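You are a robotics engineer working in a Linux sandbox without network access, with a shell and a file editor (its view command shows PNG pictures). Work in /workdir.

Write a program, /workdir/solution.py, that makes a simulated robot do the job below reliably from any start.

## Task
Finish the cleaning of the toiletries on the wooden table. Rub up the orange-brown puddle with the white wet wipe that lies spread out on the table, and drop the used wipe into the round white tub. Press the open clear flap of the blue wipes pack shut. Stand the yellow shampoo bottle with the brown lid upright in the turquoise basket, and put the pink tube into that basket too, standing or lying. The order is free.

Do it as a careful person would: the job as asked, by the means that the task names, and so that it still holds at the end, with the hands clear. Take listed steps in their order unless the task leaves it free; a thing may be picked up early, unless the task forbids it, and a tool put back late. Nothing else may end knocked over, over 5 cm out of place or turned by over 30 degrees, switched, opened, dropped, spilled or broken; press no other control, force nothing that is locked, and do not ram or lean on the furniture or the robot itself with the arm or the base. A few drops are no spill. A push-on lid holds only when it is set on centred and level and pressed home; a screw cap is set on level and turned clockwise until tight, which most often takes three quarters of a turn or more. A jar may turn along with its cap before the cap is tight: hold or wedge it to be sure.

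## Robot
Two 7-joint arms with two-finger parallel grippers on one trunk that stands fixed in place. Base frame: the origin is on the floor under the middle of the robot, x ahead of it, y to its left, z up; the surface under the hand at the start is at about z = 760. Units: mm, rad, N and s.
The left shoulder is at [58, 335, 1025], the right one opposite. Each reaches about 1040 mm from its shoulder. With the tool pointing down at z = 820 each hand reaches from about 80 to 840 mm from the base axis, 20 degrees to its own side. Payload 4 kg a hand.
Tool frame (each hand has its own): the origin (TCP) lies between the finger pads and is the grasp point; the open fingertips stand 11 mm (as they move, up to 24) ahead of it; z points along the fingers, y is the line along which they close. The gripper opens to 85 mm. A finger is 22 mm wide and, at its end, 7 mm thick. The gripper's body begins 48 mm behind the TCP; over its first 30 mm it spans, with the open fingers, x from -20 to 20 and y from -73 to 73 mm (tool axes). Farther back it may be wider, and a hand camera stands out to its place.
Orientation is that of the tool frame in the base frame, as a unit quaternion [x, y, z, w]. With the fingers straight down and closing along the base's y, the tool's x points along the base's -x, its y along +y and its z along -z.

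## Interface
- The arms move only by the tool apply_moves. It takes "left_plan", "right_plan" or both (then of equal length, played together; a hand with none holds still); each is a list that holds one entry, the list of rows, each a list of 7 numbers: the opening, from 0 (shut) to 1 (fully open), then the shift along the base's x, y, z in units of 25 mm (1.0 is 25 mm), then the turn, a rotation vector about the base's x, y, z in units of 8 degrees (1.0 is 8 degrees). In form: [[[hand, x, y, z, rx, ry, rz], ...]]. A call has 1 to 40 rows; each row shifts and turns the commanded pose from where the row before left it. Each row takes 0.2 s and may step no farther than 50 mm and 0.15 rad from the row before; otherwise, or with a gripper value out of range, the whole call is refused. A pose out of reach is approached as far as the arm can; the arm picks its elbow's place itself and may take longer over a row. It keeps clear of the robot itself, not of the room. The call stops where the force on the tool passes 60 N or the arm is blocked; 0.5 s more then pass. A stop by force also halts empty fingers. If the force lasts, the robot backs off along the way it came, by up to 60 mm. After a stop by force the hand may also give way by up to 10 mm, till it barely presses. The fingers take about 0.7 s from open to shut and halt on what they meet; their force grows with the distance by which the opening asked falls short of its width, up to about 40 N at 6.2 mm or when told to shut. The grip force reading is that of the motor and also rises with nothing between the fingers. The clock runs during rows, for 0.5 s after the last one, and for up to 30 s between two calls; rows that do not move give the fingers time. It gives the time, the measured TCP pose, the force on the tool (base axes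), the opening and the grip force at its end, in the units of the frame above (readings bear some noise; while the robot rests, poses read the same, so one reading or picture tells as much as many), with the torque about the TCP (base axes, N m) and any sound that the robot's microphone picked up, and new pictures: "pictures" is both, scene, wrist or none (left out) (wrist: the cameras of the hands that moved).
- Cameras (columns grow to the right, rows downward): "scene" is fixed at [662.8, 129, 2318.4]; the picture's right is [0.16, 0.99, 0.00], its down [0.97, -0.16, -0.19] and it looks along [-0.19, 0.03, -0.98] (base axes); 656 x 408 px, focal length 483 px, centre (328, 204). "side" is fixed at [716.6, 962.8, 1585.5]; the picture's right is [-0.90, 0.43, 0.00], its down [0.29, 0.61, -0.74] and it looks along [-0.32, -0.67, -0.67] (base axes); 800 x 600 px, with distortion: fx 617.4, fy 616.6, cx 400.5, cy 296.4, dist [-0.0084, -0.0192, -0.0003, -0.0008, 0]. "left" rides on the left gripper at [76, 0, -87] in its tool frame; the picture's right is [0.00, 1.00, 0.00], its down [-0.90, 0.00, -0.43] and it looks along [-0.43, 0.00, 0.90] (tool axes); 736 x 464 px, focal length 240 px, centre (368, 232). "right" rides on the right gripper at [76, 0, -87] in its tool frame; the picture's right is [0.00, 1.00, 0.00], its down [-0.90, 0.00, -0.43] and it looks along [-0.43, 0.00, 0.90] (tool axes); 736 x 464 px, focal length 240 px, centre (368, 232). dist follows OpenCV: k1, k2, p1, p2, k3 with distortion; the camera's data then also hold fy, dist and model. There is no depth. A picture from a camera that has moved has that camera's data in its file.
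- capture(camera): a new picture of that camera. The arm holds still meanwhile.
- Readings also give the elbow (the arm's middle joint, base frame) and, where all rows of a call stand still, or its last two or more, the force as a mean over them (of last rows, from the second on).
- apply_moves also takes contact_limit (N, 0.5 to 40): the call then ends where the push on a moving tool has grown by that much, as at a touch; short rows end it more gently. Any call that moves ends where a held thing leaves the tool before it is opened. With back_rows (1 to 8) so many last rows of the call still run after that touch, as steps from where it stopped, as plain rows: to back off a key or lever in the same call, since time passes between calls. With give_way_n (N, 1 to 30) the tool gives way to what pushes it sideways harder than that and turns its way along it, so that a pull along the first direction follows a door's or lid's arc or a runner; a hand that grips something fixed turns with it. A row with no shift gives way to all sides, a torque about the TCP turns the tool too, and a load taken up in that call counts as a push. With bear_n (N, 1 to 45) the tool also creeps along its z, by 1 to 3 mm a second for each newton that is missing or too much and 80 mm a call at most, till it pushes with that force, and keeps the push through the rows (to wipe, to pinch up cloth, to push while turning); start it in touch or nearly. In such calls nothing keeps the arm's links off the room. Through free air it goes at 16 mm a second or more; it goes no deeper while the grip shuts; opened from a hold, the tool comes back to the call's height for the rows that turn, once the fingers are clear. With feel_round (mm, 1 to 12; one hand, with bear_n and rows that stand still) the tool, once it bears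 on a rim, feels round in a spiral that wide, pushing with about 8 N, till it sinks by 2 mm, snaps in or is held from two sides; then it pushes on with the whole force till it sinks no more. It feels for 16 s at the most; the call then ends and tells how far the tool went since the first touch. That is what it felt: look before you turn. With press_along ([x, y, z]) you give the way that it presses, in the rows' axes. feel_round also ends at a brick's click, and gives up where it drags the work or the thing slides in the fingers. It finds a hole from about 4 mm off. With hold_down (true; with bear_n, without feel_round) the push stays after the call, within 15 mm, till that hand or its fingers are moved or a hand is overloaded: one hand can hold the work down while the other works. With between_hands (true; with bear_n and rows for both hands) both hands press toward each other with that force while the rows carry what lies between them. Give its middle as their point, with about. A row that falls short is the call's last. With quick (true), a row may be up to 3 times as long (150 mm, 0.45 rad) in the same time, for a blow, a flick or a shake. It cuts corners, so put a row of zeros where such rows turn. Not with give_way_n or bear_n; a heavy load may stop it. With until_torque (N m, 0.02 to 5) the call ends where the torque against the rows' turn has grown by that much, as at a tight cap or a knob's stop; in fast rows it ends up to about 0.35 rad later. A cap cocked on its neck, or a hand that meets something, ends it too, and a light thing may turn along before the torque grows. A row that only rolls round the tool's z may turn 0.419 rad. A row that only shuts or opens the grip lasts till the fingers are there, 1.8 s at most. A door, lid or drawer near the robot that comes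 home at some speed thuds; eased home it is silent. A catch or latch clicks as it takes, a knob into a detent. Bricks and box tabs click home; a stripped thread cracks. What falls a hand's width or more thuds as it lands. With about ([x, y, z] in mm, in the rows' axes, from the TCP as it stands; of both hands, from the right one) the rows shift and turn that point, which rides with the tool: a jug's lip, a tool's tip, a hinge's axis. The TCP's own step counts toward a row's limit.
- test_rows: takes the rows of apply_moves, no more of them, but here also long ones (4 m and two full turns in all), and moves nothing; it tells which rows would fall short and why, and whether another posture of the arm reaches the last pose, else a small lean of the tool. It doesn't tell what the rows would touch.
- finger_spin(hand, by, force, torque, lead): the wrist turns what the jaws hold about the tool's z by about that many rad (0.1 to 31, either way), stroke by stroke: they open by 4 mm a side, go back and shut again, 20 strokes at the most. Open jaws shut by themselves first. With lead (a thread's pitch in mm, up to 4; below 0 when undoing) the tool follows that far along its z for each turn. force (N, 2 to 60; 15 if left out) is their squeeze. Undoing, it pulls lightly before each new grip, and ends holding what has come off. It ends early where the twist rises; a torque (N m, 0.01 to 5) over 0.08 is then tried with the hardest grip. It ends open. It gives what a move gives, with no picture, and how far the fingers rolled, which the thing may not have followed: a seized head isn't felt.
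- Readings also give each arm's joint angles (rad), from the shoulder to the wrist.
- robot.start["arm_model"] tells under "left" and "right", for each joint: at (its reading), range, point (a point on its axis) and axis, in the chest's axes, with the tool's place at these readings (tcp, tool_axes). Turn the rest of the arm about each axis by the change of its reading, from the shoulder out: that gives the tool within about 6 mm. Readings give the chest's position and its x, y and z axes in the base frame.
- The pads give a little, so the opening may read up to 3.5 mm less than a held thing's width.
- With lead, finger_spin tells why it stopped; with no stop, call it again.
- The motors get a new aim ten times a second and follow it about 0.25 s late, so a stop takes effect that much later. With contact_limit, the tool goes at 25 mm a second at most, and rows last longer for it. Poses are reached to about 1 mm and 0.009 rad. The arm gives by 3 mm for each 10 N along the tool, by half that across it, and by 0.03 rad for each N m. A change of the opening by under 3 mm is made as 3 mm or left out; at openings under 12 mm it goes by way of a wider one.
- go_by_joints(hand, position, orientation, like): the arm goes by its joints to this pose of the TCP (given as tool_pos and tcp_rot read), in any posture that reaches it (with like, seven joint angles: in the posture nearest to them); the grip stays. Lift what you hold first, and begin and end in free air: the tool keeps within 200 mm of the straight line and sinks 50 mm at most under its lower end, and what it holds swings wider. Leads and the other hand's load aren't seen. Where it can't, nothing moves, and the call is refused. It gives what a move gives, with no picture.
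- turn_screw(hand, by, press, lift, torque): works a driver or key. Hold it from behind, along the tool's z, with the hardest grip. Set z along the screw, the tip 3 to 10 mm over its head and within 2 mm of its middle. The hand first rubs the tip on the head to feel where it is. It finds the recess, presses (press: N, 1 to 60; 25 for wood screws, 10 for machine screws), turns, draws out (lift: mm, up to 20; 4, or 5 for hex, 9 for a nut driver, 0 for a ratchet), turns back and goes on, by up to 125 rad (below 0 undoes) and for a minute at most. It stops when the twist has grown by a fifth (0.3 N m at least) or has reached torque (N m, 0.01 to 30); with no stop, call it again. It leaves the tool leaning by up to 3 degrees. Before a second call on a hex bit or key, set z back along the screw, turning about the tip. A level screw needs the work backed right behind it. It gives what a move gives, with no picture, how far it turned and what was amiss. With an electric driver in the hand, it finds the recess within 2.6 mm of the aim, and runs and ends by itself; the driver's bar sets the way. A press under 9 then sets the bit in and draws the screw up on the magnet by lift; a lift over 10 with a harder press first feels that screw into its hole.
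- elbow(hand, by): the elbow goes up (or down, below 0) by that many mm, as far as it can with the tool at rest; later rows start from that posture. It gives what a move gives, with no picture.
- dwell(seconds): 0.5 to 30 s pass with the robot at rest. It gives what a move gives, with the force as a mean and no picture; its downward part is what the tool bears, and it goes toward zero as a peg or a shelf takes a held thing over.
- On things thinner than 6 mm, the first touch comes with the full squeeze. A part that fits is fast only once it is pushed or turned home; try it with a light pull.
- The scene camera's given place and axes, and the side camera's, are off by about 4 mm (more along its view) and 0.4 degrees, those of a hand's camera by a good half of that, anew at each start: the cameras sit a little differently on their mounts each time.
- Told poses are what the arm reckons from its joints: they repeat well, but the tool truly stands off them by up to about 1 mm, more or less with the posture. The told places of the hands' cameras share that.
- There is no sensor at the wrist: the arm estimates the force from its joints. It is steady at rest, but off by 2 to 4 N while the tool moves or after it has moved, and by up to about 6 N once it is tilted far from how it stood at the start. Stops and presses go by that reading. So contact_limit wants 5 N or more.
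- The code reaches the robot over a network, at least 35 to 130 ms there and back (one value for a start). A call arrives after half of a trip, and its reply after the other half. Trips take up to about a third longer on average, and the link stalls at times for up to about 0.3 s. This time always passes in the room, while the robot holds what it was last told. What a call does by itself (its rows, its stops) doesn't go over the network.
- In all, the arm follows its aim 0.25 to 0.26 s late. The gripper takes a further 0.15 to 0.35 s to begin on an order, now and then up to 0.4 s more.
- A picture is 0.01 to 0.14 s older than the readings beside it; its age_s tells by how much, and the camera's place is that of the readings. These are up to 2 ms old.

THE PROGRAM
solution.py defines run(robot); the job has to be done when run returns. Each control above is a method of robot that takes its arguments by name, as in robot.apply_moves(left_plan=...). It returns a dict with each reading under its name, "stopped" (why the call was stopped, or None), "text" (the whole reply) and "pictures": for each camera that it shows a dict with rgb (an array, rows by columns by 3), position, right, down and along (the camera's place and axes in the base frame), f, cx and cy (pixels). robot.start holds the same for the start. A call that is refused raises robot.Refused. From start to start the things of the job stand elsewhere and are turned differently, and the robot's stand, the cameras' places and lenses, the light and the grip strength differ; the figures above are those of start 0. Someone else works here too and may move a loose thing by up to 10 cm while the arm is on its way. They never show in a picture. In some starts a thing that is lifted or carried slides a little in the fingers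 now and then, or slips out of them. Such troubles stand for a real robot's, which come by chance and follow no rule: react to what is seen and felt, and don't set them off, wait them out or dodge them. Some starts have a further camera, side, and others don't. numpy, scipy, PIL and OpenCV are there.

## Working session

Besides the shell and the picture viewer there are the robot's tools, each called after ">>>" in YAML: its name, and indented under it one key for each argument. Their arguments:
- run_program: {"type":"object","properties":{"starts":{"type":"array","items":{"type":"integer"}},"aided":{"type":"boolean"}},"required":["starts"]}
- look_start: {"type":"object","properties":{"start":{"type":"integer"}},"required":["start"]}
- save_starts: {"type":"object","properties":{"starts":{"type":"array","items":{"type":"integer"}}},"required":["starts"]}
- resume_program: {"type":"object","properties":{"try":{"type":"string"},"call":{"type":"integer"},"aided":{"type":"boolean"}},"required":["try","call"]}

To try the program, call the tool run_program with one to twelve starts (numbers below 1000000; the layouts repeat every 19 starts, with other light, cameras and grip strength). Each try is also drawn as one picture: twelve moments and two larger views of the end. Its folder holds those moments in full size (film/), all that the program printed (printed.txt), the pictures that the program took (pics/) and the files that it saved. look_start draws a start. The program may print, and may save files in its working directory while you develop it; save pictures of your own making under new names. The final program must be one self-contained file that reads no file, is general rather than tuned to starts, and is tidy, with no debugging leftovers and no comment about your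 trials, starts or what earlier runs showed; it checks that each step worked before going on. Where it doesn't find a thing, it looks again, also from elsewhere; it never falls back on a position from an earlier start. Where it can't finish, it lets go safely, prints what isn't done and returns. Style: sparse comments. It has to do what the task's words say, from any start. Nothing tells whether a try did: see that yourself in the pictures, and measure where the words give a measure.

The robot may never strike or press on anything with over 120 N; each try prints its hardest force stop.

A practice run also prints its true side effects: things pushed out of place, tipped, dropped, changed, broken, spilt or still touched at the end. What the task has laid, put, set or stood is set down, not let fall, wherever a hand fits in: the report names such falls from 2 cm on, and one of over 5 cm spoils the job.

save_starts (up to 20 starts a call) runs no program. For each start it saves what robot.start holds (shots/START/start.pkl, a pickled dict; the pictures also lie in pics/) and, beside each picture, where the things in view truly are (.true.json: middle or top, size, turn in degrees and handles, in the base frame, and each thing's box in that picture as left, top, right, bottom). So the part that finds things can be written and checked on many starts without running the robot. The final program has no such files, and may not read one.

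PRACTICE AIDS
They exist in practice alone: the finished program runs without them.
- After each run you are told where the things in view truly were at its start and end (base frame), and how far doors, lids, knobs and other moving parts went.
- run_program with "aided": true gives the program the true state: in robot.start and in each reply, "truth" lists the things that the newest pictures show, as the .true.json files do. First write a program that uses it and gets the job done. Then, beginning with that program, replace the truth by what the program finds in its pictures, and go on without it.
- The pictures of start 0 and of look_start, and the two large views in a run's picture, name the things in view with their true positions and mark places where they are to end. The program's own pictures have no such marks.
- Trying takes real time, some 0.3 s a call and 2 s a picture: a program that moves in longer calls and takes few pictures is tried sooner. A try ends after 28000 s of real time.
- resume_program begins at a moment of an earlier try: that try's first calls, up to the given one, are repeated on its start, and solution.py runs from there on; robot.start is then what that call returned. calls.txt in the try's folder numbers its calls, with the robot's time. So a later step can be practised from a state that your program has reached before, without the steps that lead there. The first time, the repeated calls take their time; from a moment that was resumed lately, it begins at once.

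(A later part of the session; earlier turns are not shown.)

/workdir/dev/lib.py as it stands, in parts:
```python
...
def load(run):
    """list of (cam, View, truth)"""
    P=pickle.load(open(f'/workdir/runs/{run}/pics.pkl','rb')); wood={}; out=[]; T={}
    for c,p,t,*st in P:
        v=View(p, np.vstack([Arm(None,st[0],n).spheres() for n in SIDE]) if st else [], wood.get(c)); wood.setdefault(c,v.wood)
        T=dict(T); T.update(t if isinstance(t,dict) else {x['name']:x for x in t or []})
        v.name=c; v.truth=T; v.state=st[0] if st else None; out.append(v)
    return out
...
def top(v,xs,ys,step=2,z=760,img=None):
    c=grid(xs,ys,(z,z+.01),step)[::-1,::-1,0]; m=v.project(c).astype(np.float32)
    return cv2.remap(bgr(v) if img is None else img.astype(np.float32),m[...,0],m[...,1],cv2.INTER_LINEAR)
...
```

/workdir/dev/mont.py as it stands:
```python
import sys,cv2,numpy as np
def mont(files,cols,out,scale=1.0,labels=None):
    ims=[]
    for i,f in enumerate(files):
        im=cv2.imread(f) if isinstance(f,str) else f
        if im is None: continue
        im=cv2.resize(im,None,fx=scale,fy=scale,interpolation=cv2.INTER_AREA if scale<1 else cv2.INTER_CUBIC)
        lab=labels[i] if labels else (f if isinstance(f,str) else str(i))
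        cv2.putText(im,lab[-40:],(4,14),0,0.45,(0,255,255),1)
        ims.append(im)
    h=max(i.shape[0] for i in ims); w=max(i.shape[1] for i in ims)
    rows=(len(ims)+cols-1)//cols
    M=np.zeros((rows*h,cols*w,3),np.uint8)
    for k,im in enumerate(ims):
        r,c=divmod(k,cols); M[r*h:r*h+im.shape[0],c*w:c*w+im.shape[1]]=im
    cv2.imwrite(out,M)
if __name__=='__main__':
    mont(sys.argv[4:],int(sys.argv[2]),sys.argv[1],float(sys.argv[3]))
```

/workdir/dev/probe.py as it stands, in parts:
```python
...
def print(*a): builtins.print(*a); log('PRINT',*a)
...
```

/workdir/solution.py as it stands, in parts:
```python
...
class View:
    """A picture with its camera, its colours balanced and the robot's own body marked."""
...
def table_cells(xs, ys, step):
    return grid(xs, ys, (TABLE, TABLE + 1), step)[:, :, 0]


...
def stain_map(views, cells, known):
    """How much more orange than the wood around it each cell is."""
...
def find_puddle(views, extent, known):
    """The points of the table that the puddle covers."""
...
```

>>> run_program:
  starts: [108,109,110,111,112,113,114,115,116,117]

```text
start 108: the program ran to its end; ended at 367 s after 187 calls; force stops 1, the hardest at 60 N; side effects: none; picture: runs/022_start108/film.png
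truly, at the start (base frame, mm): wet wipe middle [371.0, -125.0, 761.0], its own corners [[451.0, -59.0, 760.0], [273.0, -89.0, 760.0], [280.0, -126.0, 761.0], [457.0, -96.0, 761.0]], 66% lying open; waste tub middle [465.0, 361.0, 813.0], turned -33.0 degrees; wipes pack flap middle [434.0, -396.0, 823.0], turned to 120.0 degrees (shut 0.0, open 176.0); shampoo bottle middle [611.0, -120.0, 833.0], turned 57.0 degrees; basket top [639.0, 65.0, 764.0], turned -169.0 degrees; face wash tube middle [854.0, 122.0, 833.0], turned -82.0 degrees; plastic basket middle [639.0, 65.0, 800.0], turned -169.0 degrees; shampoo bottle lid middle [611.0, -120.0, 915.0], turned to -0.0 degrees (shut 0.0, open 150.0); wipes pack middle [427.0, -354.0, 778.0], turned -170.0 degrees
truly, at the end (base frame, mm): wet wipe middle [466.0, 356.0, 772.0], its own corners [[481.0, 381.0, 784.0], [453.0, 371.0, 764.0], [458.0, 371.0, 765.0], [514.0, 375.0, 778.0]], 21% lying open; waste tub middle [465.0, 361.0, 813.0], turned -33.0 degrees; wipes pack flap middle [427.0, -353.0, 797.0], turned to -0.0 degrees (shut 0.0, open 176.0); shampoo bottle middle [583.0, 51.0, 836.0], turned 89.0 degrees; basket top [639.0, 65.0, 764.0], turned -169.0 degrees; face wash tube middle [687.0, 74.0, 836.0], turned -6.0 degrees; plastic basket middle [639.0, 65.0, 800.0], turned -169.0 degrees; wipes pack middle [427.0, -354.0, 778.0], turned -170.0 degrees; shampoo bottle lid middle [583.0, 51.0, 918.0], turned to -0.0 degrees (shut 0.0, open 150.0); sponge middle [550.0, 570.0, 776.0]; bottle cap middle [840.0, -247.0, 932.0], turned -90.0 degrees; body wash bottle lid middle [838.0, -348.0, 889.0], turned to -0.0 degrees (shut 0.0, open 150.0); bottle cap middle [854.0, -159.0, 920.0], turned -88.0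 degrees; tall lotion bottle middle [840.0, -247.0, 846.0], turned -90.0 degrees
truly, parts that move: wipes pack flap turns from 0 (shut) to 176 (open) degrees: 120 at the start, -0 to 120 on the way, -0 at the end; shampoo bottle lid turns from 0 (shut) to 150 (open) degrees: -0 at the start, -0 to -0 on the way, -0 at the end; body wash bottle lid turns from 0 (shut) to 150 (open) degrees: -0 at the start, -0 to -0 on the way, -0 at the end

start 109: the program ran to its end; ended at 356 s after 183 calls; force stops 0; side effects: none; picture: runs/022_start109/film.png
truly, at the start (base frame, mm): wet wipe middle [371.0, -25.0, 761.0], its own corners [[451.0, 41.0, 760.0], [273.0, 11.0, 760.0], [280.0, -26.0, 761.0], [457.0, 4.0, 761.0]], 66% lying open; waste tub middle [393.0, 419.0, 813.0], turned 73.0 degrees; wipes pack flap middle [434.0, -296.0, 823.0], turned to 120.0 degrees (shut 0.0, open 176.0); shampoo bottle middle [629.0, -5.0, 833.0], turned -168.0 degrees; basket top [678.0, 317.0, 764.0], turned 108.0 degrees; face wash tube middle [854.0, 222.0, 833.0], turned -82.0 degrees; plastic basket middle [678.0, 317.0, 800.0], turned 108.0 degrees; shampoo bottle lid middle [629.0, -5.0, 915.0], turned to -0.0 degrees (shut 0.0, open 150.0); wipes pack middle [427.0, -254.0, 778.0], turned -170.0 degrees; bottle cap middle [840.0, -147.0, 932.0], turned -90.0 degrees; bottle cap middle [852.0, 138.0, 924.0], turned -87.0 degrees
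truly, at the end (base frame, mm): wet wipe middle [399.0, 411.0, 772.0], its own corners [[405.0, 440.0, 764.0], [395.0, 463.0, 764.0], [394.0, 430.0, 764.0], [402.0, 417.0, 765.0]], 17% lying open; waste tub middle [393.0, 419.0, 813.0], turned 73.0 degrees; wipes pack flap middle [427.0, -253.0, 797.0], turned to -0.0 degrees (shut 0.0, open 176.0); shampoo bottle middle [661.0, 368.0, 836.0], turned -146.0 degrees; basket top [678.0, 317.0, 764.0], turned 108.0 degrees; face wash tube middle [695.0, 271.0, 836.0], turned -65.0 degrees; plastic basket middle [678.0, 317.0, 800.0], turned 108.0 degrees; shampoo bottle lid middle [661.0, 368.0, 918.0], turned to -0.0 degrees (shut 0.0, open 150.0); wipes pack middle [427.0, -254.0, 778.0], turned -170.0 degrees; tube cap middle [695.0, 271.0, 774.0], turned -65.0 degrees; body wash bottle lid middle [838.0, -248.0, 889.0], turned to -0.0 degrees (shut 0.0, open 150.0); bottle cap middle [840.0, -147.0, 932.0], turned -90.0 degrees; sun lotion tube middle [833.0, -354.0, 833.0], turned -98.0 degrees; bottle cap middle [852.0, 138.0, 924.0], turned -87.0 degrees
truly, parts that move: wipes pack flap turns from 0 (shut) to 176 (open) degrees: 120 at the start, -0 to 120 on the way, -0 at the end; shampoo bottle lid turns from 0 (shut) to 150 (open) degrees: -0 at the start, -0 to -0 on the way, -0 at the end; body wash bottle lid turns from 0 (shut) to 150 (open) degrees: -0 at the start, -0 to -0 on the way, -0 at the end; soap pump slides from 0 (shut) to 13 (open) mm: -0 at the start, -0 to -0 on the way, -0 at the end

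start 110: the program ran to its end; ended at 347 s after 185 calls; force stops 0; side effects: none; picture: runs/022_start110/film.png
truly, at the start (base frame, mm): wet wipe middle [371.0, -75.0, 761.0], its own corners [[451.0, -9.0, 760.0], [273.0, -39.0, 760.0], [280.0, -76.0, 761.0], [457.0, -46.0, 761.0]], 66% lying open; waste tub middle [403.0, 392.0, 813.0], turned 160.0 degrees; wipes pack flap middle [434.0, -346.0, 823.0], turned to 120.0 degrees (shut 0.0, open 176.0); shampoo bottle middle [615.0, -46.0, 833.0], turned -58.0 degrees; basket top [658.0, 194.0, 764.0], turned 103.0 degrees; face wash tube middle [854.0, 172.0, 833.0], turned -82.0 degrees; plastic basket middle [658.0, 194.0, 800.0], turned 103.0 degrees; shampoo bottle lid middle [615.0, -46.0, 915.0], turned to -0.0 degrees (shut 0.0, open 150.0); wipes pack middle [427.0, -304.0, 778.0], turned -170.0 degrees
truly, at the end (base frame, mm): wet wipe middle [405.0, 389.0, 779.0], its own corners [[422.0, 437.0, 777.0], [385.0, 400.0, 764.0], [395.0, 393.0, 764.0], [443.0, 421.0, 771.0]], 21% lying open; waste tub middle [403.0, 392.0, 813.0], turned 160.0 degrees; wipes pack flap middle [427.0, -303.0, 797.0], turned to -0.0 degrees (shut 0.0, open 176.0); shampoo bottle middle [645.0, 250.0, 836.0], turned 14.0 degrees; basket top [658.0, 194.0, 764.0], turned 103.0 degrees; face wash tube middle [671.0, 144.0, 836.0], turned -69.0 degrees; plastic basket middle [658.0, 194.0, 800.0], turned 103.0 degrees; shampoo bottle lid middle [645.0, 250.0, 918.0], turned to -0.0 degrees (shut 0.0, open 150.0); wipes pack middle [427.0, -304.0, 778.0], turned -170.0 degrees; body wash bottle lid middle [838.0, -298.0, 889.0], turned to -0.0 degrees (shut 0.0, open 150.0); bottle cap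 middle [840.0, -197.0, 932.0], turned -90.0 degrees; tube cap middle [671.0, 144.0, 774.0], turned -69.0 degrees; sponge middle [550.0, 620.0, 776.0]; sun lotion tube middle [833.0, -404.0, 833.0], turned -98.0 degrees
truly, parts that move: wipes pack flap turns from 0 (shut) to 176 (open) degrees: 120 at the start, -0 to 120 on the way, -0 at the end; shampoo bottle lid turns from 0 (shut) to 150 (open) degrees: -0 at the start, -0 to -0 on the way, -0 at the end; body wash bottle lid turns from 0 (shut) to 150 (open) degrees: -0 at the start, -0 to -0 on the way, -0 at the end

start 111: the program ran to its end; ended at 340 s after 187 calls; force stops 0; side effects: none; picture: runs/022_start111/film.png
truly, at the start (base frame, mm): wet wipe middle [371.0, -75.0, 761.0], its own corners [[451.0, -9.0, 760.0], [273.0, -39.0, 760.0], [280.0, -76.0, 761.0], [457.0, -46.0, 761.0]], 66% lying open; waste tub middle [260.0, 443.0, 813.0], turned 90.0 degrees; wipes pack flap middle [434.0, -346.0, 823.0], turned to 120.0 degrees (shut 0.0, open 176.0); shampoo bottle middle [576.0, -112.0, 833.0], turned -164.0 degrees; basket top [608.0, 364.0, 764.0], turned -112.0 degrees; face wash tube middle [854.0, 172.0, 833.0], turned -82.0 degrees; plastic basket middle [608.0, 364.0, 800.0], turned -112.0 degrees; shampoo bottle lid middle [576.0, -112.0, 915.0], turned to -0.0 degrees (shut 0.0, open 150.0); wipes pack middle [427.0, -304.0, 778.0], turned -170.0 degrees
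truly, at the end (base frame, mm): wet wipe middle [256.0, 444.0, 779.0], its own corners [[214.0, 459.0, 765.0], [231.0, 428.0, 766.0], [243.0, 432.0, 764.0], [246.0, 488.0, 773.0]], 19% lying open; waste tub middle [260.0, 443.0, 813.0], turned 90.0 degrees; wipes pack flap middle [427.0, -303.0, 797.0], turned to -0.0 degrees (shut 0.0, open 176.0); shampoo bottle middle [597.0, 336.0, 836.0], turned -150.0 degrees; basket top [608.0, 364.0, 764.0], turned -112.0 degrees; face wash tube middle [630.0, 417.0, 836.0], turned -64.0 degrees; plastic basket middle [608.0, 364.0, 800.0], turned -112.0 degrees; shampoo bottle lid middle [597.0, 336.0, 918.0], turned to -0.0 degrees (shut 0.0, open 150.0); wipes pack middle [427.0, -304.0, 778.0], turned -170.0 degrees; tube cap middle [630.0, 417.0, 774.0], turned -64.0 degrees; body wash bottle lid middle [838.0, -298.0, 889.0], turned to -0.0 degrees (shut 0.0, open 150.0); bottle cap middle [840.0, -197.0, 932.0], turned -90.0 degrees; sponge middle [550.0, 620.0, 776.0]; sun lotion tube middle [833.0, -404.0, 833.0], turned -98.0 degrees
truly, parts that move: wipes pack flap turns from 0 (shut) to 176 (open) degrees: 120 at the start, -0 to 120 on the way, -0 at the end; shampoo bottle lid turns from 0 (shut) to 150 (open) degrees: -0 at the start, -0 to -0 on the way, -0 at the end; body wash bottle lid turns from 0 (shut) to 150 (open) degrees: -0 at the start, -0 to -0 on the way, -0 at the end; soap pump slides from 0 (shut) to 13 (open) mm: -0 at the start, -0 to -0 on the way, -0 at the end

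start 112: the program ran to its end; ended at 346 s after 177 calls; force stops 1, the hardest at 60 N; side effects: none; picture: runs/022_start112/film.png
truly, at the start (base frame, mm): wet wipe middle [371.0, -25.0, 761.0], its own corners [[451.0, 41.0, 760.0], [273.0, 11.0, 760.0], [280.0, -26.0, 761.0], [457.0, 4.0, 761.0]], 66% lying open; waste tub middle [322.0, 283.0, 813.0], turned 89.0 degrees; wipes pack flap middle [434.0, -296.0, 823.0], turned to 120.0 degrees (shut 0.0, open 176.0); shampoo bottle middle [578.0, 103.0, 833.0], turned -91.0 degrees; basket top [637.0, 313.0, 764.0], turned 62.0 degrees; face wash tube middle [854.0, 222.0, 833.0], turned -82.0 degrees; plastic basket middle [637.0, 313.0, 800.0], turned 62.0 degrees; shampoo bottle lid middle [578.0, 103.0, 915.0], turned to -0.0 degrees (shut 0.0, open 150.0); wipes pack middle [427.0, -254.0, 778.0], turned -170.0 degrees; bottle cap middle [840.0, -147.0, 932.0], turned -90.0 degrees
truly, at the end (base frame, mm): wet wipe middle [327.0, 282.0, 773.0], its own corners [[274.0, 298.0, 777.0], [303.0, 271.0, 764.0], [315.0, 276.0, 764.0], [306.0, 312.0, 777.0]], 22% lying open; waste tub middle [322.0, 283.0, 813.0], turned 89.0 degrees; wipes pack flap middle [427.0, -253.0, 797.0], turned to -0.0 degrees (shut 0.0, open 176.0); shampoo bottle middle [652.0, 338.0, 836.0], turned -73.0 degrees; basket top [637.0, 313.0, 764.0], turned 62.0 degrees; face wash tube middle [614.0, 271.0, 836.0], turned -66.0 degrees; plastic basket middle [637.0, 313.0, 800.0], turned 62.0 degrees; shampoo bottle lid middle [652.0, 338.0, 918.0], turned to -0.0 degrees (shut 0.0, open 150.0); wipes pack middle [427.0, -254.0, 778.0], turned -170.0 degrees; tube cap middle [614.0, 271.0, 774.0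], turned -66.0 degrees; body wash bottle lid middle [838.0, -248.0, 889.0], turned to -0.0 degrees (shut 0.0, open 150.0); bottle cap middle [840.0, -147.0, 932.0], turned -90.0 degrees; sun lotion tube middle [833.0, -354.0, 833.0], turned -98.0 degrees; bottle cap middle [852.0, 138.0, 924.0], turned -87.0 degrees
truly, parts that move: wipes pack flap turns from 0 (shut) to 176 (open) degrees: 120 at the start, -0 to 120 on the way, -0 at the end; shampoo bottle lid turns from 0 (shut) to 150 (open) degrees: -0 at the start, -0 to -0 on the way, -0 at the end; body wash bottle lid turns from 0 (shut) to 150 (open) degrees: -0 at the start, -0 to -0 on the way, -0 at the end; soap pump slides from 0 (shut) to 13 (open) mm: -0 at the start, -0 to -0 on the way, -0 at the end

start 113: the program ran to its end; ended at 356 s after 181 calls; force stops 0; side effects: none; picture: runs/022_start113/film.png
truly, at the start (base frame, mm): wet wipe middle [371.0, -25.0, 761.0], its own corners [[451.0, 41.0, 760.0], [273.0, 11.0, 760.0], [280.0, -26.0, 761.0], [457.0, 4.0, 761.0]], 66% lying open; waste tub middle [343.0, 559.0, 813.0], turned -14.0 degrees; wipes pack flap middle [434.0, -296.0, 823.0], turned to 120.0 degrees (shut 0.0, open 176.0); shampoo bottle middle [519.0, -58.0, 833.0], turned -135.0 degrees; basket top [474.0, 332.0, 764.0], turned 4.0 degrees; face wash tube middle [854.0, 222.0, 833.0], turned -82.0 degrees; plastic basket middle [474.0, 332.0, 800.0], turned 4.0 degrees; shampoo bottle lid middle [519.0, -58.0, 915.0], turned to -0.0 degrees (shut 0.0, open 150.0); wipes pack middle [427.0, -254.0, 778.0], turned -170.0 degrees; bottle cap middle [840.0, -147.0, 932.0], turned -90.0 degrees
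truly, at the end (base frame, mm): wet wipe middle [347.0, 553.0, 772.0], its own corners [[342.0, 598.0, 765.0], [321.0, 574.0, 764.0], [323.0, 560.0, 764.0], [366.0, 576.0, 769.0]], 18% lying open; waste tub middle [343.0, 559.0, 813.0], turned -14.0 degrees; wipes pack flap middle [427.0, -253.0, 797.0], turned to -0.0 degrees (shut 0.0, open 176.0); shampoo bottle middle [445.0, 326.0, 836.0], turned -122.0 degrees; basket top [474.0, 332.0, 764.0], turned 4.0 degrees; face wash tube middle [531.0, 344.0, 836.0], turned -71.0 degrees; plastic basket middle [474.0, 332.0, 800.0], turned 4.0 degrees; shampoo bottle lid middle [445.0, 326.0, 918.0], turned to -0.0 degrees (shut 0.0, open 150.0); tube cap middle [531.0, 344.0, 774.0], turned -71.0 degrees; wipes pack middle [427.0, -254.0, 778.0], turned -170.0 degrees; body wash bottle lid middle [838.0, -248.0, 889.0], turned to -0.0 degrees (shut 0.0, open 150.0); bottle cap middle [840.0, -147.0, 932.0], turned -90.0 degrees; sun lotion tube middle [833.0, -354.0, 833.0], turned -98.0 degrees; bottle cap middle [852.0, 138.0, 924.0], turned -87.0 degrees
truly, parts that move: wipes pack flap turns from 0 (shut) to 176 (open) degrees: 120 at the start, -0 to 120 on the way, -0 at the end; shampoo bottle lid turns from 0 (shut) to 150 (open) degrees: -0 at the start, -0 to -0 on the way, -0 at the end; body wash bottle lid turns from 0 (shut) to 150 (open) degrees: -0 at the start, -0 to -0 on the way, -0 at the end

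start 114: the program ran to its end; ended at 358 s after 188 calls; force stops 0; side effects: none; picture: runs/022_start114/film.png
truly, at the start (base frame, mm): wet wipe middle [371.0, 25.0, 761.0], its own corners [[451.0, 91.0, 760.0], [273.0, 61.0, 760.0], [280.0, 24.0, 761.0], [457.0, 54.0, 761.0]], 66% lying open; waste tub middle [305.0, 598.0, 813.0], turned 102.0 degrees; wipes pack flap middle [434.0, -246.0, 823.0], turned to 120.0 degrees (shut 0.0, open 176.0); shampoo bottle middle [636.0, -201.0, 833.0], turned -23.0 degrees; basket top [569.0, 480.0, 764.0], turned -22.0 degrees; face wash tube middle [854.0, 272.0, 833.0], turned -82.0 degrees; plastic basket middle [569.0, 480.0, 800.0], turned -22.0 degrees; shampoo bottle lid middle [636.0, -201.0, 915.0], turned to -0.0 degrees (shut 0.0, open 150.0); wipes pack middle [427.0, -204.0, 778.0], turned -170.0 degrees; bottle cap middle [852.0, 188.0, 924.0], turned -87.0 degrees; bottle cap middle [840.0, -97.0, 932.0], turned -90.0 degrees
truly, at the end (base frame, mm): wet wipe middle [314.0, 595.0, 772.0], its own corners [[317.0, 621.0, 764.0], [277.0, 610.0, 764.0], [295.0, 606.0, 764.0], [345.0, 619.0, 793.0]], 19% lying open; waste tub middle [305.0, 598.0, 813.0], turned 102.0 degrees; wipes pack flap middle [427.0, -203.0, 797.0], turned to -0.0 degrees (shut 0.0, open 176.0); shampoo bottle middle [517.0, 500.0, 836.0], turned 60.0 degrees; basket top [569.0, 480.0, 764.0], turned -22.0 degrees; face wash tube middle [619.0, 463.0, 836.0], turned -37.0 degrees; plastic basket middle [569.0, 480.0, 800.0], turned -22.0 degrees; shampoo bottle lid middle [518.0, 500.0, 918.0], turned to -0.0 degrees (shut 0.0, open 150.0); wipes pack middle [427.0, -204.0, 778.0], turned -170.0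 degrees; tube cap middle [619.0, 463.0, 774.0], turned -37.0 degrees; bottle cap middle [852.0, 188.0, 924.0], turned -87.0 degrees; body wash bottle lid middle [838.0, -198.0, 889.0], turned to -0.0 degrees (shut 0.0, open 150.0); sun lotion tube middle [833.0, -304.0, 833.0], turned -98.0 degrees
truly, parts that move: wipes pack flap turns from 0 (shut) to 176 (open) degrees: 120 at the start, -0 to 120 on the way, -0 at the end; shampoo bottle lid turns from 0 (shut) to 150 (open) degrees: -0 at the start, -0 to -0 on the way, -0 at the end; body wash bottle lid turns from 0 (shut) to 150 (open) degrees: -0 at the start, -0 to -0 on the way, -0 at the end

start 115: the program ran to its end; ended at 340 s after 187 calls; force stops 0; side effects: none; picture: runs/022_start115/film.png
truly, at the start (base frame, mm): wet wipe middle [371.0, -25.0, 761.0], its own corners [[451.0, 41.0, 760.0], [273.0, 11.0, 760.0], [280.0, -26.0, 761.0], [457.0, 4.0, 761.0]], 66% lying open; waste tub middle [292.0, 428.0, 813.0], turned 172.0 degrees; wipes pack flap middle [434.0, -296.0, 823.0], turned to 120.0 degrees (shut 0.0, open 176.0); shampoo bottle middle [521.0, 105.0, 833.0], turned -2.0 degrees; basket top [598.0, 352.0, 764.0], turned 89.0 degrees; face wash tube middle [854.0, 222.0, 833.0], turned -82.0 degrees; plastic basket middle [598.0, 352.0, 800.0], turned 89.0 degrees; shampoo bottle lid middle [521.0, 105.0, 915.0], turned to -0.0 degrees (shut 0.0, open 150.0); wipes pack middle [427.0, -254.0, 778.0], turned -170.0 degrees
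truly, at the end (base frame, mm): wet wipe middle [296.0, 423.0, 773.0], its own corners [[266.0, 450.0, 764.0], [281.0, 454.0, 765.0], [283.0, 429.0, 765.0], [294.0, 440.0, 764.0]], 17% lying open; waste tub middle [292.0, 428.0, 813.0], turned 172.0 degrees; wipes pack flap middle [427.0, -253.0, 797.0], turned to -0.0 degrees (shut 0.0, open 176.0); shampoo bottle middle [595.0, 405.0, 836.0], turned -12.0 degrees; basket top [598.0, 352.0, 764.0], turned 89.0 degrees; face wash tube middle [597.0, 298.0, 836.0], turned -81.0 degrees; plastic basket middle [598.0, 352.0, 800.0], turned 89.0 degrees; shampoo bottle lid middle [595.0, 405.0, 918.0], turned to -0.0 degrees (shut 0.0, open 150.0); wipes pack middle [427.0, -254.0, 778.0], turned -170.0 degrees; tube cap middle [597.0, 298.0, 774.0], turned -81.0 degrees; body wash bottle lid middle [838.0, -248.0, 889.0], turned to -0.0 degrees (shut 0.0, open 150.0); bottle cap middle [840.0, -147.0, 932.0], turned -90.0 degrees; sun lotion tube middle [833.0, -354.0, 833.0], turned -98.0 degrees; bottle cap middle [852.0, 138.0, 924.0], turned -87.0 degrees
truly, parts that move: wipes pack flap turns from 0 (shut) to 176 (open) degrees: 120 at the start, -0 to 120 on the way, -0 at the end; shampoo bottle lid turns from 0 (shut) to 150 (open) degrees: -0 at the start, -0 to -0 on the way, -0 at the end; body wash bottle lid turns from 0 (shut) to 150 (open) degrees: -0 at the start, -0 to -0 on the way, -0 at the end; soap pump slides from 0 (shut) to 13 (open) mm: -0 at the start, -0 to -0 on the way, -0 at the end

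start 116: the program ran to its end; ended at 344 s after 180 calls; force stops 0; side effects: none; picture: runs/022_start116/film.png
truly, at the start (base frame, mm): wet wipe middle [371.0, 25.0, 761.0], its own corners [[451.0, 91.0, 760.0], [273.0, 61.0, 760.0], [280.0, 24.0, 761.0], [457.0, 54.0, 761.0]], 66% lying open; waste tub middle [325.0, 514.0, 813.0], turned -178.0 degrees; wipes pack flap middle [434.0, -246.0, 823.0], turned to 120.0 degrees (shut 0.0, open 176.0); shampoo bottle middle [701.0, 119.0, 833.0], turned 84.0 degrees; basket top [699.0, 406.0, 764.0], turned -103.0 degrees; face wash tube middle [854.0, 272.0, 833.0], turned -82.0 degrees; plastic basket middle [699.0, 406.0, 800.0], turned -103.0 degrees; shampoo bottle lid middle [701.0, 119.0, 915.0], turned to -0.0 degrees (shut 0.0, open 150.0); wipes pack middle [427.0, -204.0, 778.0], turned -170.0 degrees; bottle cap middle [852.0, 188.0, 924.0], turned -87.0 degrees; bottle cap middle [840.0, -97.0, 932.0], turned -90.0 degrees
truly, at the end (base frame, mm): wet wipe middle [329.0, 509.0, 776.0], its own corners [[336.0, 562.0, 764.0], [329.0, 539.0, 764.0], [294.0, 519.0, 764.0], [360.0, 523.0, 786.0]], 21% lying open; waste tub middle [325.0, 514.0, 813.0], turned -178.0 degrees; wipes pack flap middle [427.0, -203.0, 797.0], turned to -0.0 degrees (shut 0.0, open 176.0); shampoo bottle middle [704.0, 436.0, 836.0], turned 122.0 degrees; basket top [699.0, 406.0, 764.0], turned -103.0 degrees; face wash tube middle [687.0, 357.0, 836.0], turned -71.0 degrees; plastic basket middle [699.0, 406.0, 800.0], turned -103.0 degrees; shampoo bottle lid middle [704.0, 436.0, 918.0], turned to -0.0 degrees (shut 0.0, open 150.0); wipes pack middle [427.0, -204.0, 778.0], turned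 -170.0 degrees; tube cap middle [687.0, 357.0, 774.0], turned -71.0 degrees; body wash bottle lid middle [838.0, -198.0, 889.0], turned to -0.0 degrees (shut 0.0, open 150.0); bottle cap middle [852.0, 188.0, 924.0], turned -87.0 degrees; sun lotion tube middle [833.0, -304.0, 833.0], turned -98.0 degrees
truly, parts that move: wipes pack flap turns from 0 (shut) to 176 (open) degrees: 120 at the start, -0 to 120 on the way, -0 at the end; shampoo bottle lid turns from 0 (shut) to 150 (open) degrees: -0 at the start, -0 to -0 on the way, -0 at the end; body wash bottle lid turns from 0 (shut) to 150 (open) degrees: -0 at the start, -0 to -0 on the way, -0 at the end; soap pump slides from 0 (shut) to 13 (open) mm: -0 at the start, -0 to -0 on the way, -0 at the end

start 117: the program ran to its end; ended at 348 s after 184 calls; force stops 0; side effects: none; picture: runs/022_start117/film.png
truly, at the start (base frame, mm): wet wipe middle [371.0, -75.0, 761.0], its own corners [[451.0, -9.0, 760.0], [273.0, -39.0, 760.0], [280.0, -76.0, 761.0], [457.0, -46.0, 761.0]], 66% lying open; waste tub middle [477.0, 482.0, 813.0], turned -162.0 degrees; wipes pack flap middle [434.0, -346.0, 823.0], turned to 120.0 degrees (shut 0.0, open 176.0); shampoo bottle middle [704.0, -226.0, 833.0], turned -9.0 degrees; basket top [625.0, 188.0, 764.0], turned 63.0 degrees; face wash tube middle [853.0, 172.0, 833.0], turned -82.0 degrees; plastic basket middle [625.0, 188.0, 800.0], turned 63.0 degrees; wipes pack middle [427.0, -303.0, 778.0], turned -170.0 degrees; shampoo bottle lid middle [704.0, -226.0, 915.0], turned to -0.0 degrees (shut 0.0, open 150.0)
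truly, at the end (base frame, mm): wet wipe middle [480.0, 481.0, 771.0], its own corners [[489.0, 527.0, 790.0], [455.0, 507.0, 764.0], [462.0, 488.0, 765.0], [506.0, 508.0, 780.0]], 19% lying open; waste tub middle [477.0, 482.0, 813.0], turned -162.0 degrees; wipes pack flap middle [427.0, -303.0, 797.0], turned to -0.0 degrees (shut 0.0, open 176.0); shampoo bottle middle [654.0, 236.0, 836.0], turned -26.0 degrees; basket top [625.0, 188.0, 764.0], turned 63.0 degrees; face wash tube middle [602.0, 143.0, 836.0], turned -99.0 degrees; plastic basket middle [625.0, 188.0, 800.0], turned 63.0 degrees; shampoo bottle lid middle [654.0, 236.0, 918.0], turned to -0.0 degrees (shut 0.0, open 150.0); wipes pack middle [427.0, -303.0, 778.0], turned -170.0 degrees; tube cap middle [602.0, 143.0, 774.0], turned -99.0 degrees; body wash bottle lid middle [839.0, -298.0, 889.0], turned to -0.0 degrees (shut 0.0, open 150.0); bottle cap middle [840.0, -197.0, 932.0], turned -90.0 degrees; sponge middle [550.0, 620.0, 776.0]; sun lotion tube middle [833.0, -403.0, 833.0], turned -98.0 degrees
truly, parts that move: wipes pack flap turns from 0 (shut) to 176 (open) degrees: 120 at the start, -0 to 120 on the way, -0 at the end; shampoo bottle lid turns from 0 (shut) to 150 (open) degrees: -0 at the start, -0 to -0 on the way, -0 at the end; body wash bottle lid turns from 0 (shut) to 150 (open) degrees: -0 at the start, -0 to -0 on the way, -0 at the end; soap pump slides from 0 (shut) to 13 (open) mm: -0 at the start, -0 to -0 on the way, -0 at the end
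```

```bash
cd /workdir && md5sum solution.py runs/022_start108/solution.py && cat runs/022_start*/printed.txt | wc -c; ls runs/022_start108/pics/*.png | tail -9; for s in 108 112; do echo == $s; head -2 runs/022_start$s/calls.txt | cut -c1-200; grep -n -i -B2 -A1 "limit at\|60 N" runs/022_start$s/calls.txt | cut -c1-260; done
cat > dev/endcheck2.py <<'E'
from lib import *
import json
def view(f):
    j=json.load(open(f[:-4]+'.json')); j['rgb']=cv2.imread(f)[:,:,::-1]; return View(j,[])
a=[];b=[];c_=[];lab=[]
for run in sorted(glob.glob(f'/workdir/runs/{sys.argv[1]}_start*')):
    fs=sorted(glob.glob(run+'/pics/*_left.png'))
    V=[view(f) for f in fs[1:4]]; p=find_puddle(V,np.array([[300,560],[-20,300]]),[]); c=p.mean(0)
    xs,ys=c[0]+np.array([-90,90]),c[1]+np.array([-90,90])
    W=[view(f) for f in fs[-3:]]; R=view(sorted(glob.glob(run+'/pics/*_right.png'))[-3])
    a.append(top(V[1],xs,ys,1.2)); b.append(top(W[1],xs,ys,1.2)); c_.append(top(W[2],xs,ys,1.2)); lab.append(run.split('start')[1])
    cells=table_cells(xs,ys,3); near=cKDTree(p).query(cells)[0]<3
    print(lab[-1],'stain before %.3f after %.3f, max after %.3f'%(stain_map(V,cells,[])[near].mean(),stain_map(W,cells,[])[near].mean(),stain_map(W,cells,[])[near].max()))
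mont(a+b+c_,len(a),'/tmp/m.png',1,lab+['']*(2*len(b)))
E
python dev/endcheck2.py 022
```

```text
b9857d255855f065137a59227496ac5a  solution.py
b9857d255855f065137a59227496ac5a  runs/022_start108/solution.py
0
runs/022_start108/pics/194_side.png
runs/022_start108/pics/202_scene.png
runs/022_start108/pics/203_right.png
runs/022_start108/pics/204_left.png
runs/022_start108/pics/205_side.png
runs/022_start108/pics/207_left.png
runs/022_start108/pics/209_left.png
runs/022_start108/pics/212_right.png
runs/022_start108/pics/214_right.png
== 108
1 3.8 s go_by_joints
2 8.4 s go_by_joints
== 112
1 4.2 s go_by_joints
2 8.5 s go_by_joints
108 stain before 0.071 after 0.005, max after 0.016
109 stain before 0.062 after -0.002, max after 0.011
110 stain before 0.061 after 0.003, max after 0.015
111 stain before 0.061 after -0.001, max after 0.010
112 stain before 0.058 after 0.001, max after 0.017
113 stain before 0.074 after 0.004, max after 0.017
114 stain before 0.061 after -0.001, max after 0.013
115 stain before 0.065 after 0.003, max after 0.014
116 stain before 0.054 after 0.000, max after 0.011
117 stain before 0.064 after -0.001, max after 0.008
```

View /tmp/m.png

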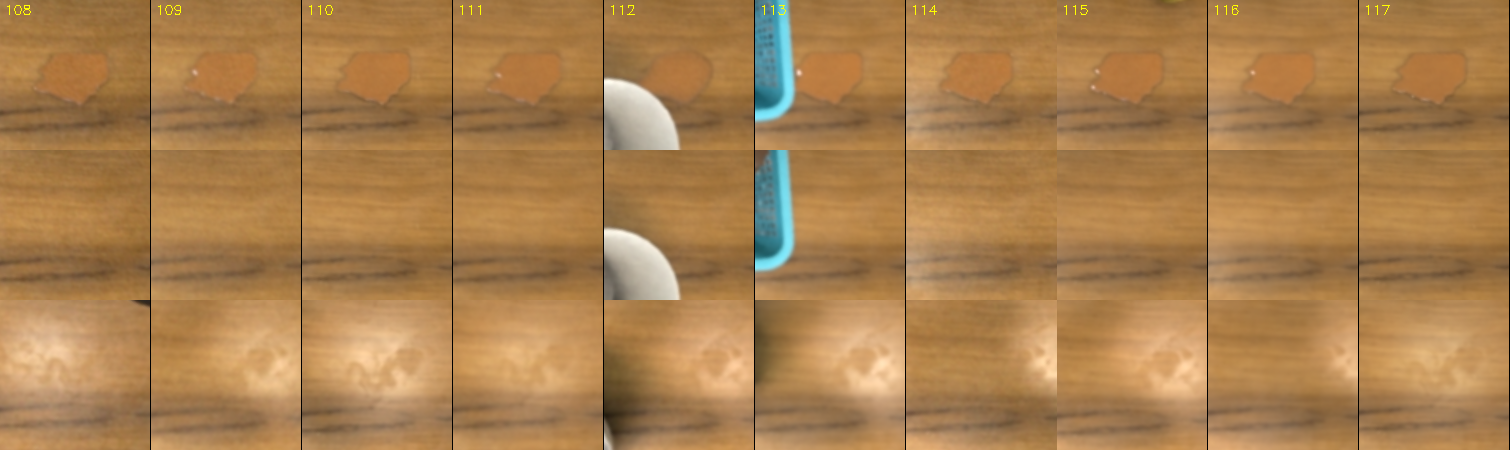

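```bash
cd /workdir && cat > dev/t37.py <<'E'
from lib import *
import json
def view(f):
    j=json.load(open(f[:-4]+'.json')); j['rgb']=cv2.imread(f)[:,:,::-1]; return View(j,[])
a=[];b=[];lab=[]
for s in (108,109,110,113,115):
    fs=sorted(glob.glob(f'/workdir/runs/022_start{s}/pics/*_left.png'))
    V=[view(f) for f in fs[1:4]]; c=find_puddle(V,np.array([[300,560],[-20,300]]),[]).mean(0)
    xs,ys=c[0]+np.array([-110,110]),c[1]+np.array([-130,130])
    a.append(top(V[2],xs,ys,.9)); b.append(top(view(fs[-1]),xs,ys,.9)); lab.append(str(s))
mont(a+b,len(a),'/tmp/m.png',1,lab+['']*len(b))
E
python dev/t37.py; for s in 108 112; do echo == $s; grep -v "apply_moves$\|capture$\|go_by_joints$\|elbow$" runs/022_start$s/calls.txt | head -5 | cut -c1-200; done; sed -n 105,135p runs/022_start108/calls.txt | tr '\n' ';'
```

```text
== 108
== 112
105 191.3 s apply_moves;106 192.1 s apply_moves;107 193.3 s apply_moves;108 195.0 s apply_moves;109 196.4 s apply_moves;110 201.5 s go_by_joints;111 203.3 s apply_moves;112 203.4 s capture;113 203.5 s capture;114 203.7 s capture;115 203.8 s capture;116 205.9 s apply_moves;117 206.0 s capture;118 208.6 s apply_moves;119 208.7 s capture;120 212.4 s apply_moves;121 214.5 s apply_moves;122 214.6 s capture;123 217.2 s apply_moves;124 217.3 s capture;125 221.5 s apply_moves;126 233.0 s apply_moves;127 233.1 s capture;128 233.2 s capture;129 233.4 s capture;130 233.5 s capture;131 235.8 s apply_moves;132 238.0 s apply_moves;133 241.8 s apply_moves;134 243.8 s apply_moves;135 245.4 s apply_moves;
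```

View /tmp/m.png

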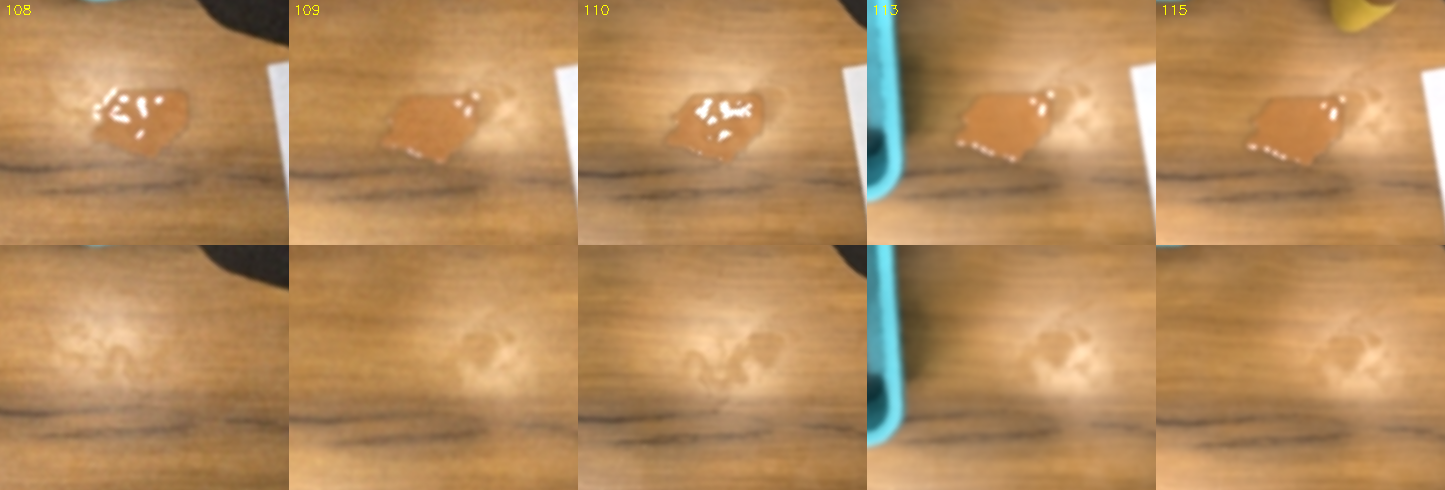

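View /workdir/runs/022_start112/film.png

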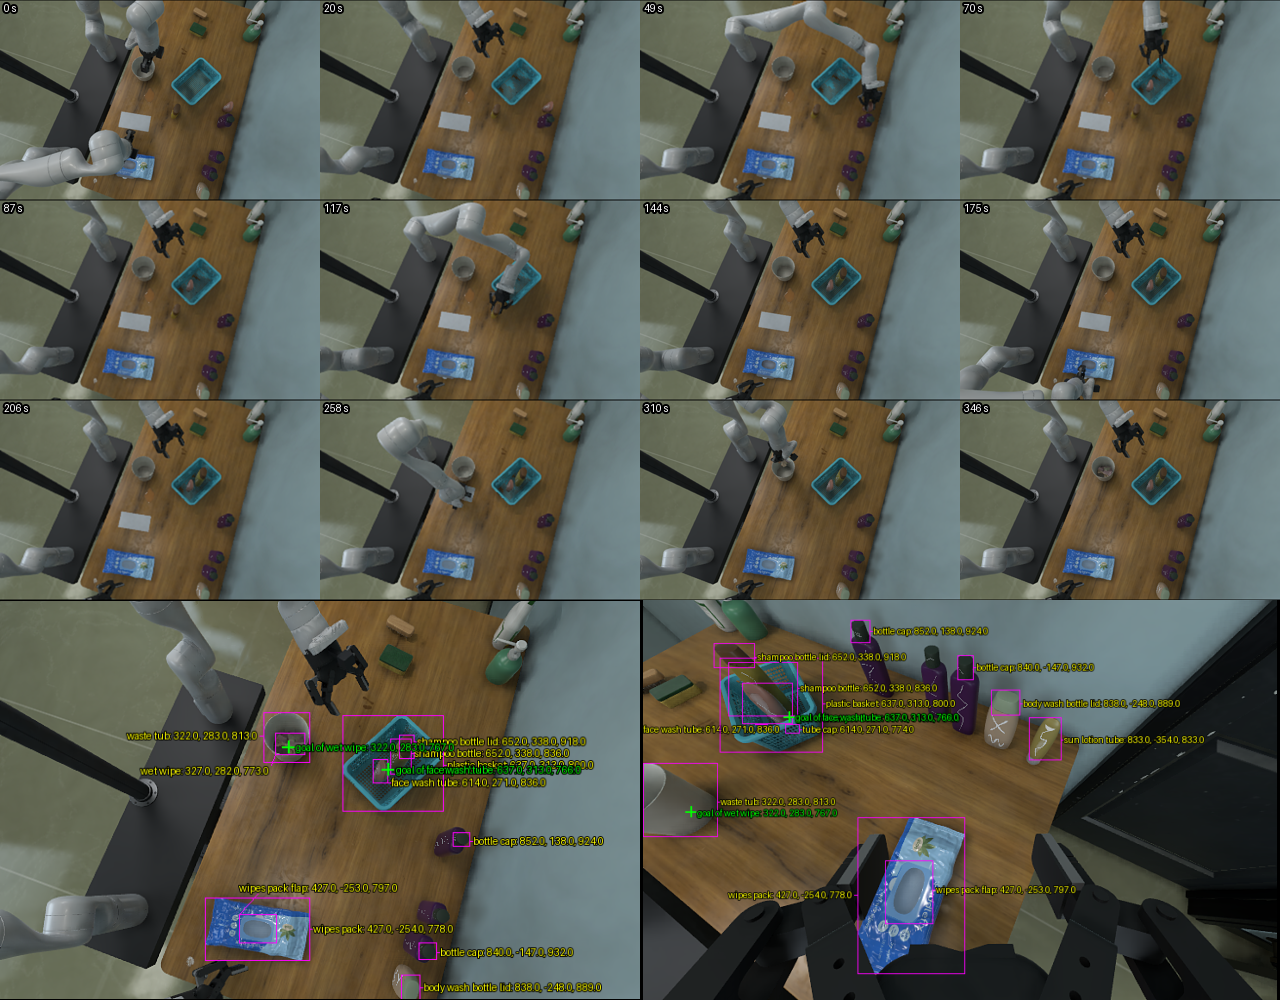

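```bash
cd /workdir && cp solution.py backup/solution_final.py && awk '$2>168 && $2<190' runs/022_start112/calls.txt | tr '\n' ';'; echo; cat > solution.py <<'E'
def run(robot):
    print(robot.start["t"], robot.start["right_tool_pos"], robot.start["stopped"], [l for l in robot.start["text"].splitlines() if "heard" in l])
E
```

```text
92 174.4 s apply_moves;93 174.5 s capture;94 174.7 s capture;95 174.9 s capture;96 175.1 s capture;97 177.3 s apply_moves;98 178.9 s apply_moves;99 182.4 s apply_moves;100 184.2 s apply_moves;101 185.8 s apply_moves;102 187.2 s apply_moves;
```

>>> resume_program:
  try: "022_start108"
  call: 107

```text
start 108: the program ran to its end; ended at 193 s after 0 calls; force stops 1, the hardest at 60 N; side effects: pack flap is still touched; picture: runs/023_start108/film.png
truly, at the start (base frame, mm): wet wipe middle [371.0, -125.0, 761.0], its own corners [[451.0, -59.0, 760.0], [273.0, -89.0, 760.0], [280.0, -126.0, 761.0], [457.0, -96.0, 761.0]], 66% lying open; waste tub middle [465.0, 361.0, 813.0], turned -33.0 degrees; wipes pack flap middle [434.0, -396.0, 823.0], turned to 120.0 degrees (shut 0.0, open 176.0); shampoo bottle middle [611.0, -120.0, 833.0], turned 57.0 degrees; basket top [639.0, 65.0, 764.0], turned -169.0 degrees; face wash tube middle [854.0, 122.0, 833.0], turned -82.0 degrees; plastic basket middle [639.0, 65.0, 800.0], turned -169.0 degrees; shampoo bottle lid middle [611.0, -120.0, 915.0], turned to -0.0 degrees (shut 0.0, open 150.0); wipes pack middle [427.0, -354.0, 778.0], turned -170.0 degrees
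truly, at the end (base frame, mm): wet wipe middle [371.0, -125.0, 761.0], its own corners [[451.0, -59.0, 760.0], [273.0, -89.0, 760.0], [280.0, -126.0, 761.0], [457.0, -96.0, 761.0]], 66% lying open; waste tub middle [465.0, 361.0, 813.0], turned -33.0 degrees; wipes pack flap middle [427.0, -353.0, 797.0], turned to -0.0 degrees (shut 0.0, open 176.0); shampoo bottle middle [583.0, 51.0, 836.0], turned 89.0 degrees; basket top [639.0, 65.0, 764.0], turned -169.0 degrees; face wash tube middle [687.0, 74.0, 836.0], turned -6.0 degrees; plastic basket middle [639.0, 65.0, 800.0], turned -169.0 degrees; wipes pack middle [427.0, -354.0, 778.0], turned -170.0 degrees; shampoo bottle lid middle [583.0, 51.0, 918.0], turned to -0.0 degrees (shut 0.0, open 150.0); sponge middle [550.0, 570.0, 776.0]; body wash bottle middle [838.0, -348.0, 821.0], turned -89.0 degrees; body wash bottle lid middle [838.0, -348.0, 889.0], turned to -0.0 degrees (shut 0.0, open 150.0); tall lotion bottle middle [840.0, -247.0, 846.0], turned -90.0 degrees; sun lotion tube middle [833.0, -454.0, 833.0], turned -98.0 degrees; tube cap middle [833.0, -454.0, 771.0], turned -98.0 degrees; bottle cap middle [840.0, -247.0, 932.0], turned -90.0 degrees
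truly, parts that move: wipes pack flap turns from 0 (shut) to 176 (open) degrees: 120 at the start, -0 to 120 on the way, -0 at the end; shampoo bottle lid turns from 0 (shut) to 150 (open) degrees: -0 at the start, -0 to -0 on the way, -0 at the end; body wash bottle lid turns from 0 (shut) to 150 (open) degrees: -0 at the start, -0 to -0 on the way, -0 at the end
193.3 [420.3, -332.7, 821.1] stopped in row 1 (right hand): the force on the tool passed its limit at 60 N (the readings are from after the stop); the commanded pose is now the measured one ['heard: click']
```

>>> resume_program:
  try: "022_start112"
  call: 100

```text
start 112: the program ran to its end; ended at 184 s after 0 calls; force stops 1, the hardest at 60 N; side effects: none; picture: runs/024_start112/film.png
truly, at the start (base frame, mm): wet wipe middle [371.0, -25.0, 761.0], its own corners [[451.0, 41.0, 760.0], [273.0, 11.0, 760.0], [280.0, -26.0, 761.0], [457.0, 4.0, 761.0]], 66% lying open; waste tub middle [322.0, 283.0, 813.0], turned 89.0 degrees; wipes pack flap middle [434.0, -296.0, 823.0], turned to 120.0 degrees (shut 0.0, open 176.0); shampoo bottle middle [578.0, 103.0, 833.0], turned -91.0 degrees; basket top [637.0, 313.0, 764.0], turned 62.0 degrees; face wash tube middle [854.0, 222.0, 833.0], turned -82.0 degrees; plastic basket middle [637.0, 313.0, 800.0], turned 62.0 degrees; shampoo bottle lid middle [578.0, 103.0, 915.0], turned to -0.0 degrees (shut 0.0, open 150.0); wipes pack middle [427.0, -254.0, 778.0], turned -170.0 degrees; bottle cap middle [840.0, -147.0, 932.0], turned -90.0 degrees
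truly, at the end (base frame, mm): wet wipe middle [371.0, -25.0, 761.0], its own corners [[451.0, 41.0, 760.0], [273.0, 11.0, 760.0], [280.0, -26.0, 761.0], [457.0, 4.0, 761.0]], 66% lying open; waste tub middle [322.0, 283.0, 813.0], turned 89.0 degrees; wipes pack flap middle [427.0, -253.0, 797.0], turned to -0.0 degrees (shut 0.0, open 176.0); shampoo bottle middle [652.0, 338.0, 836.0], turned -73.0 degrees; basket top [637.0, 313.0, 764.0], turned 62.0 degrees; face wash tube middle [614.0, 271.0, 836.0], turned -66.0 degrees; plastic basket middle [637.0, 313.0, 800.0], turned 62.0 degrees; wipes pack middle [427.0, -254.0, 778.0], turned -170.0 degrees; shampoo bottle lid middle [652.0, 338.0, 918.0], turned to -0.0 degrees (shut 0.0, open 150.0); tube cap middle [614.0, 271.0, 774.0], turned -66.0 degrees; body wash bottle middle [838.0, -248.0, 821.0], turned -89.0 degrees; body wash bottle lid middle [838.0, -248.0, 889.0], turned to -0.0 degrees (shut 0.0, open 150.0); tall lotion bottle middle [840.0, -147.0, 846.0], turned -90.0 degrees; sun lotion tube middle [833.0, -354.0, 833.0], turned -98.0 degrees; tube cap middle [833.0, -354.0, 771.0], turned -98.0 degrees; bottle cap middle [840.0, -147.0, 932.0], turned -90.0 degrees
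truly, parts that move: wipes pack flap turns from 0 (shut) to 176 (open) degrees: 120 at the start, -0 to 120 on the way, -0 at the end; shampoo bottle lid turns from 0 (shut) to 150 (open) degrees: -0 at the start, -0 to -0 on the way, -0 at the end; body wash bottle lid turns from 0 (shut) to 150 (open) degrees: -0 at the start, -0 to -0 on the way, -0 at the end; soap pump slides from 0 (shut) to 13 (open) mm: -0 at the start, -0 to -0 on the way, -0 at the end
184.2 [421.9, -228.8, 821.2] stopped in row 6 (right hand): the force on the tool passed its limit at 60 N (the readings are from after the stop); the commanded pose is now the measured one ['heard: click']
```

```bash
cd /workdir && cp backup/solution_final.py solution.py && md5sum solution.py
```

```text
b9857d255855f065137a59227496ac5a  solution.py
```

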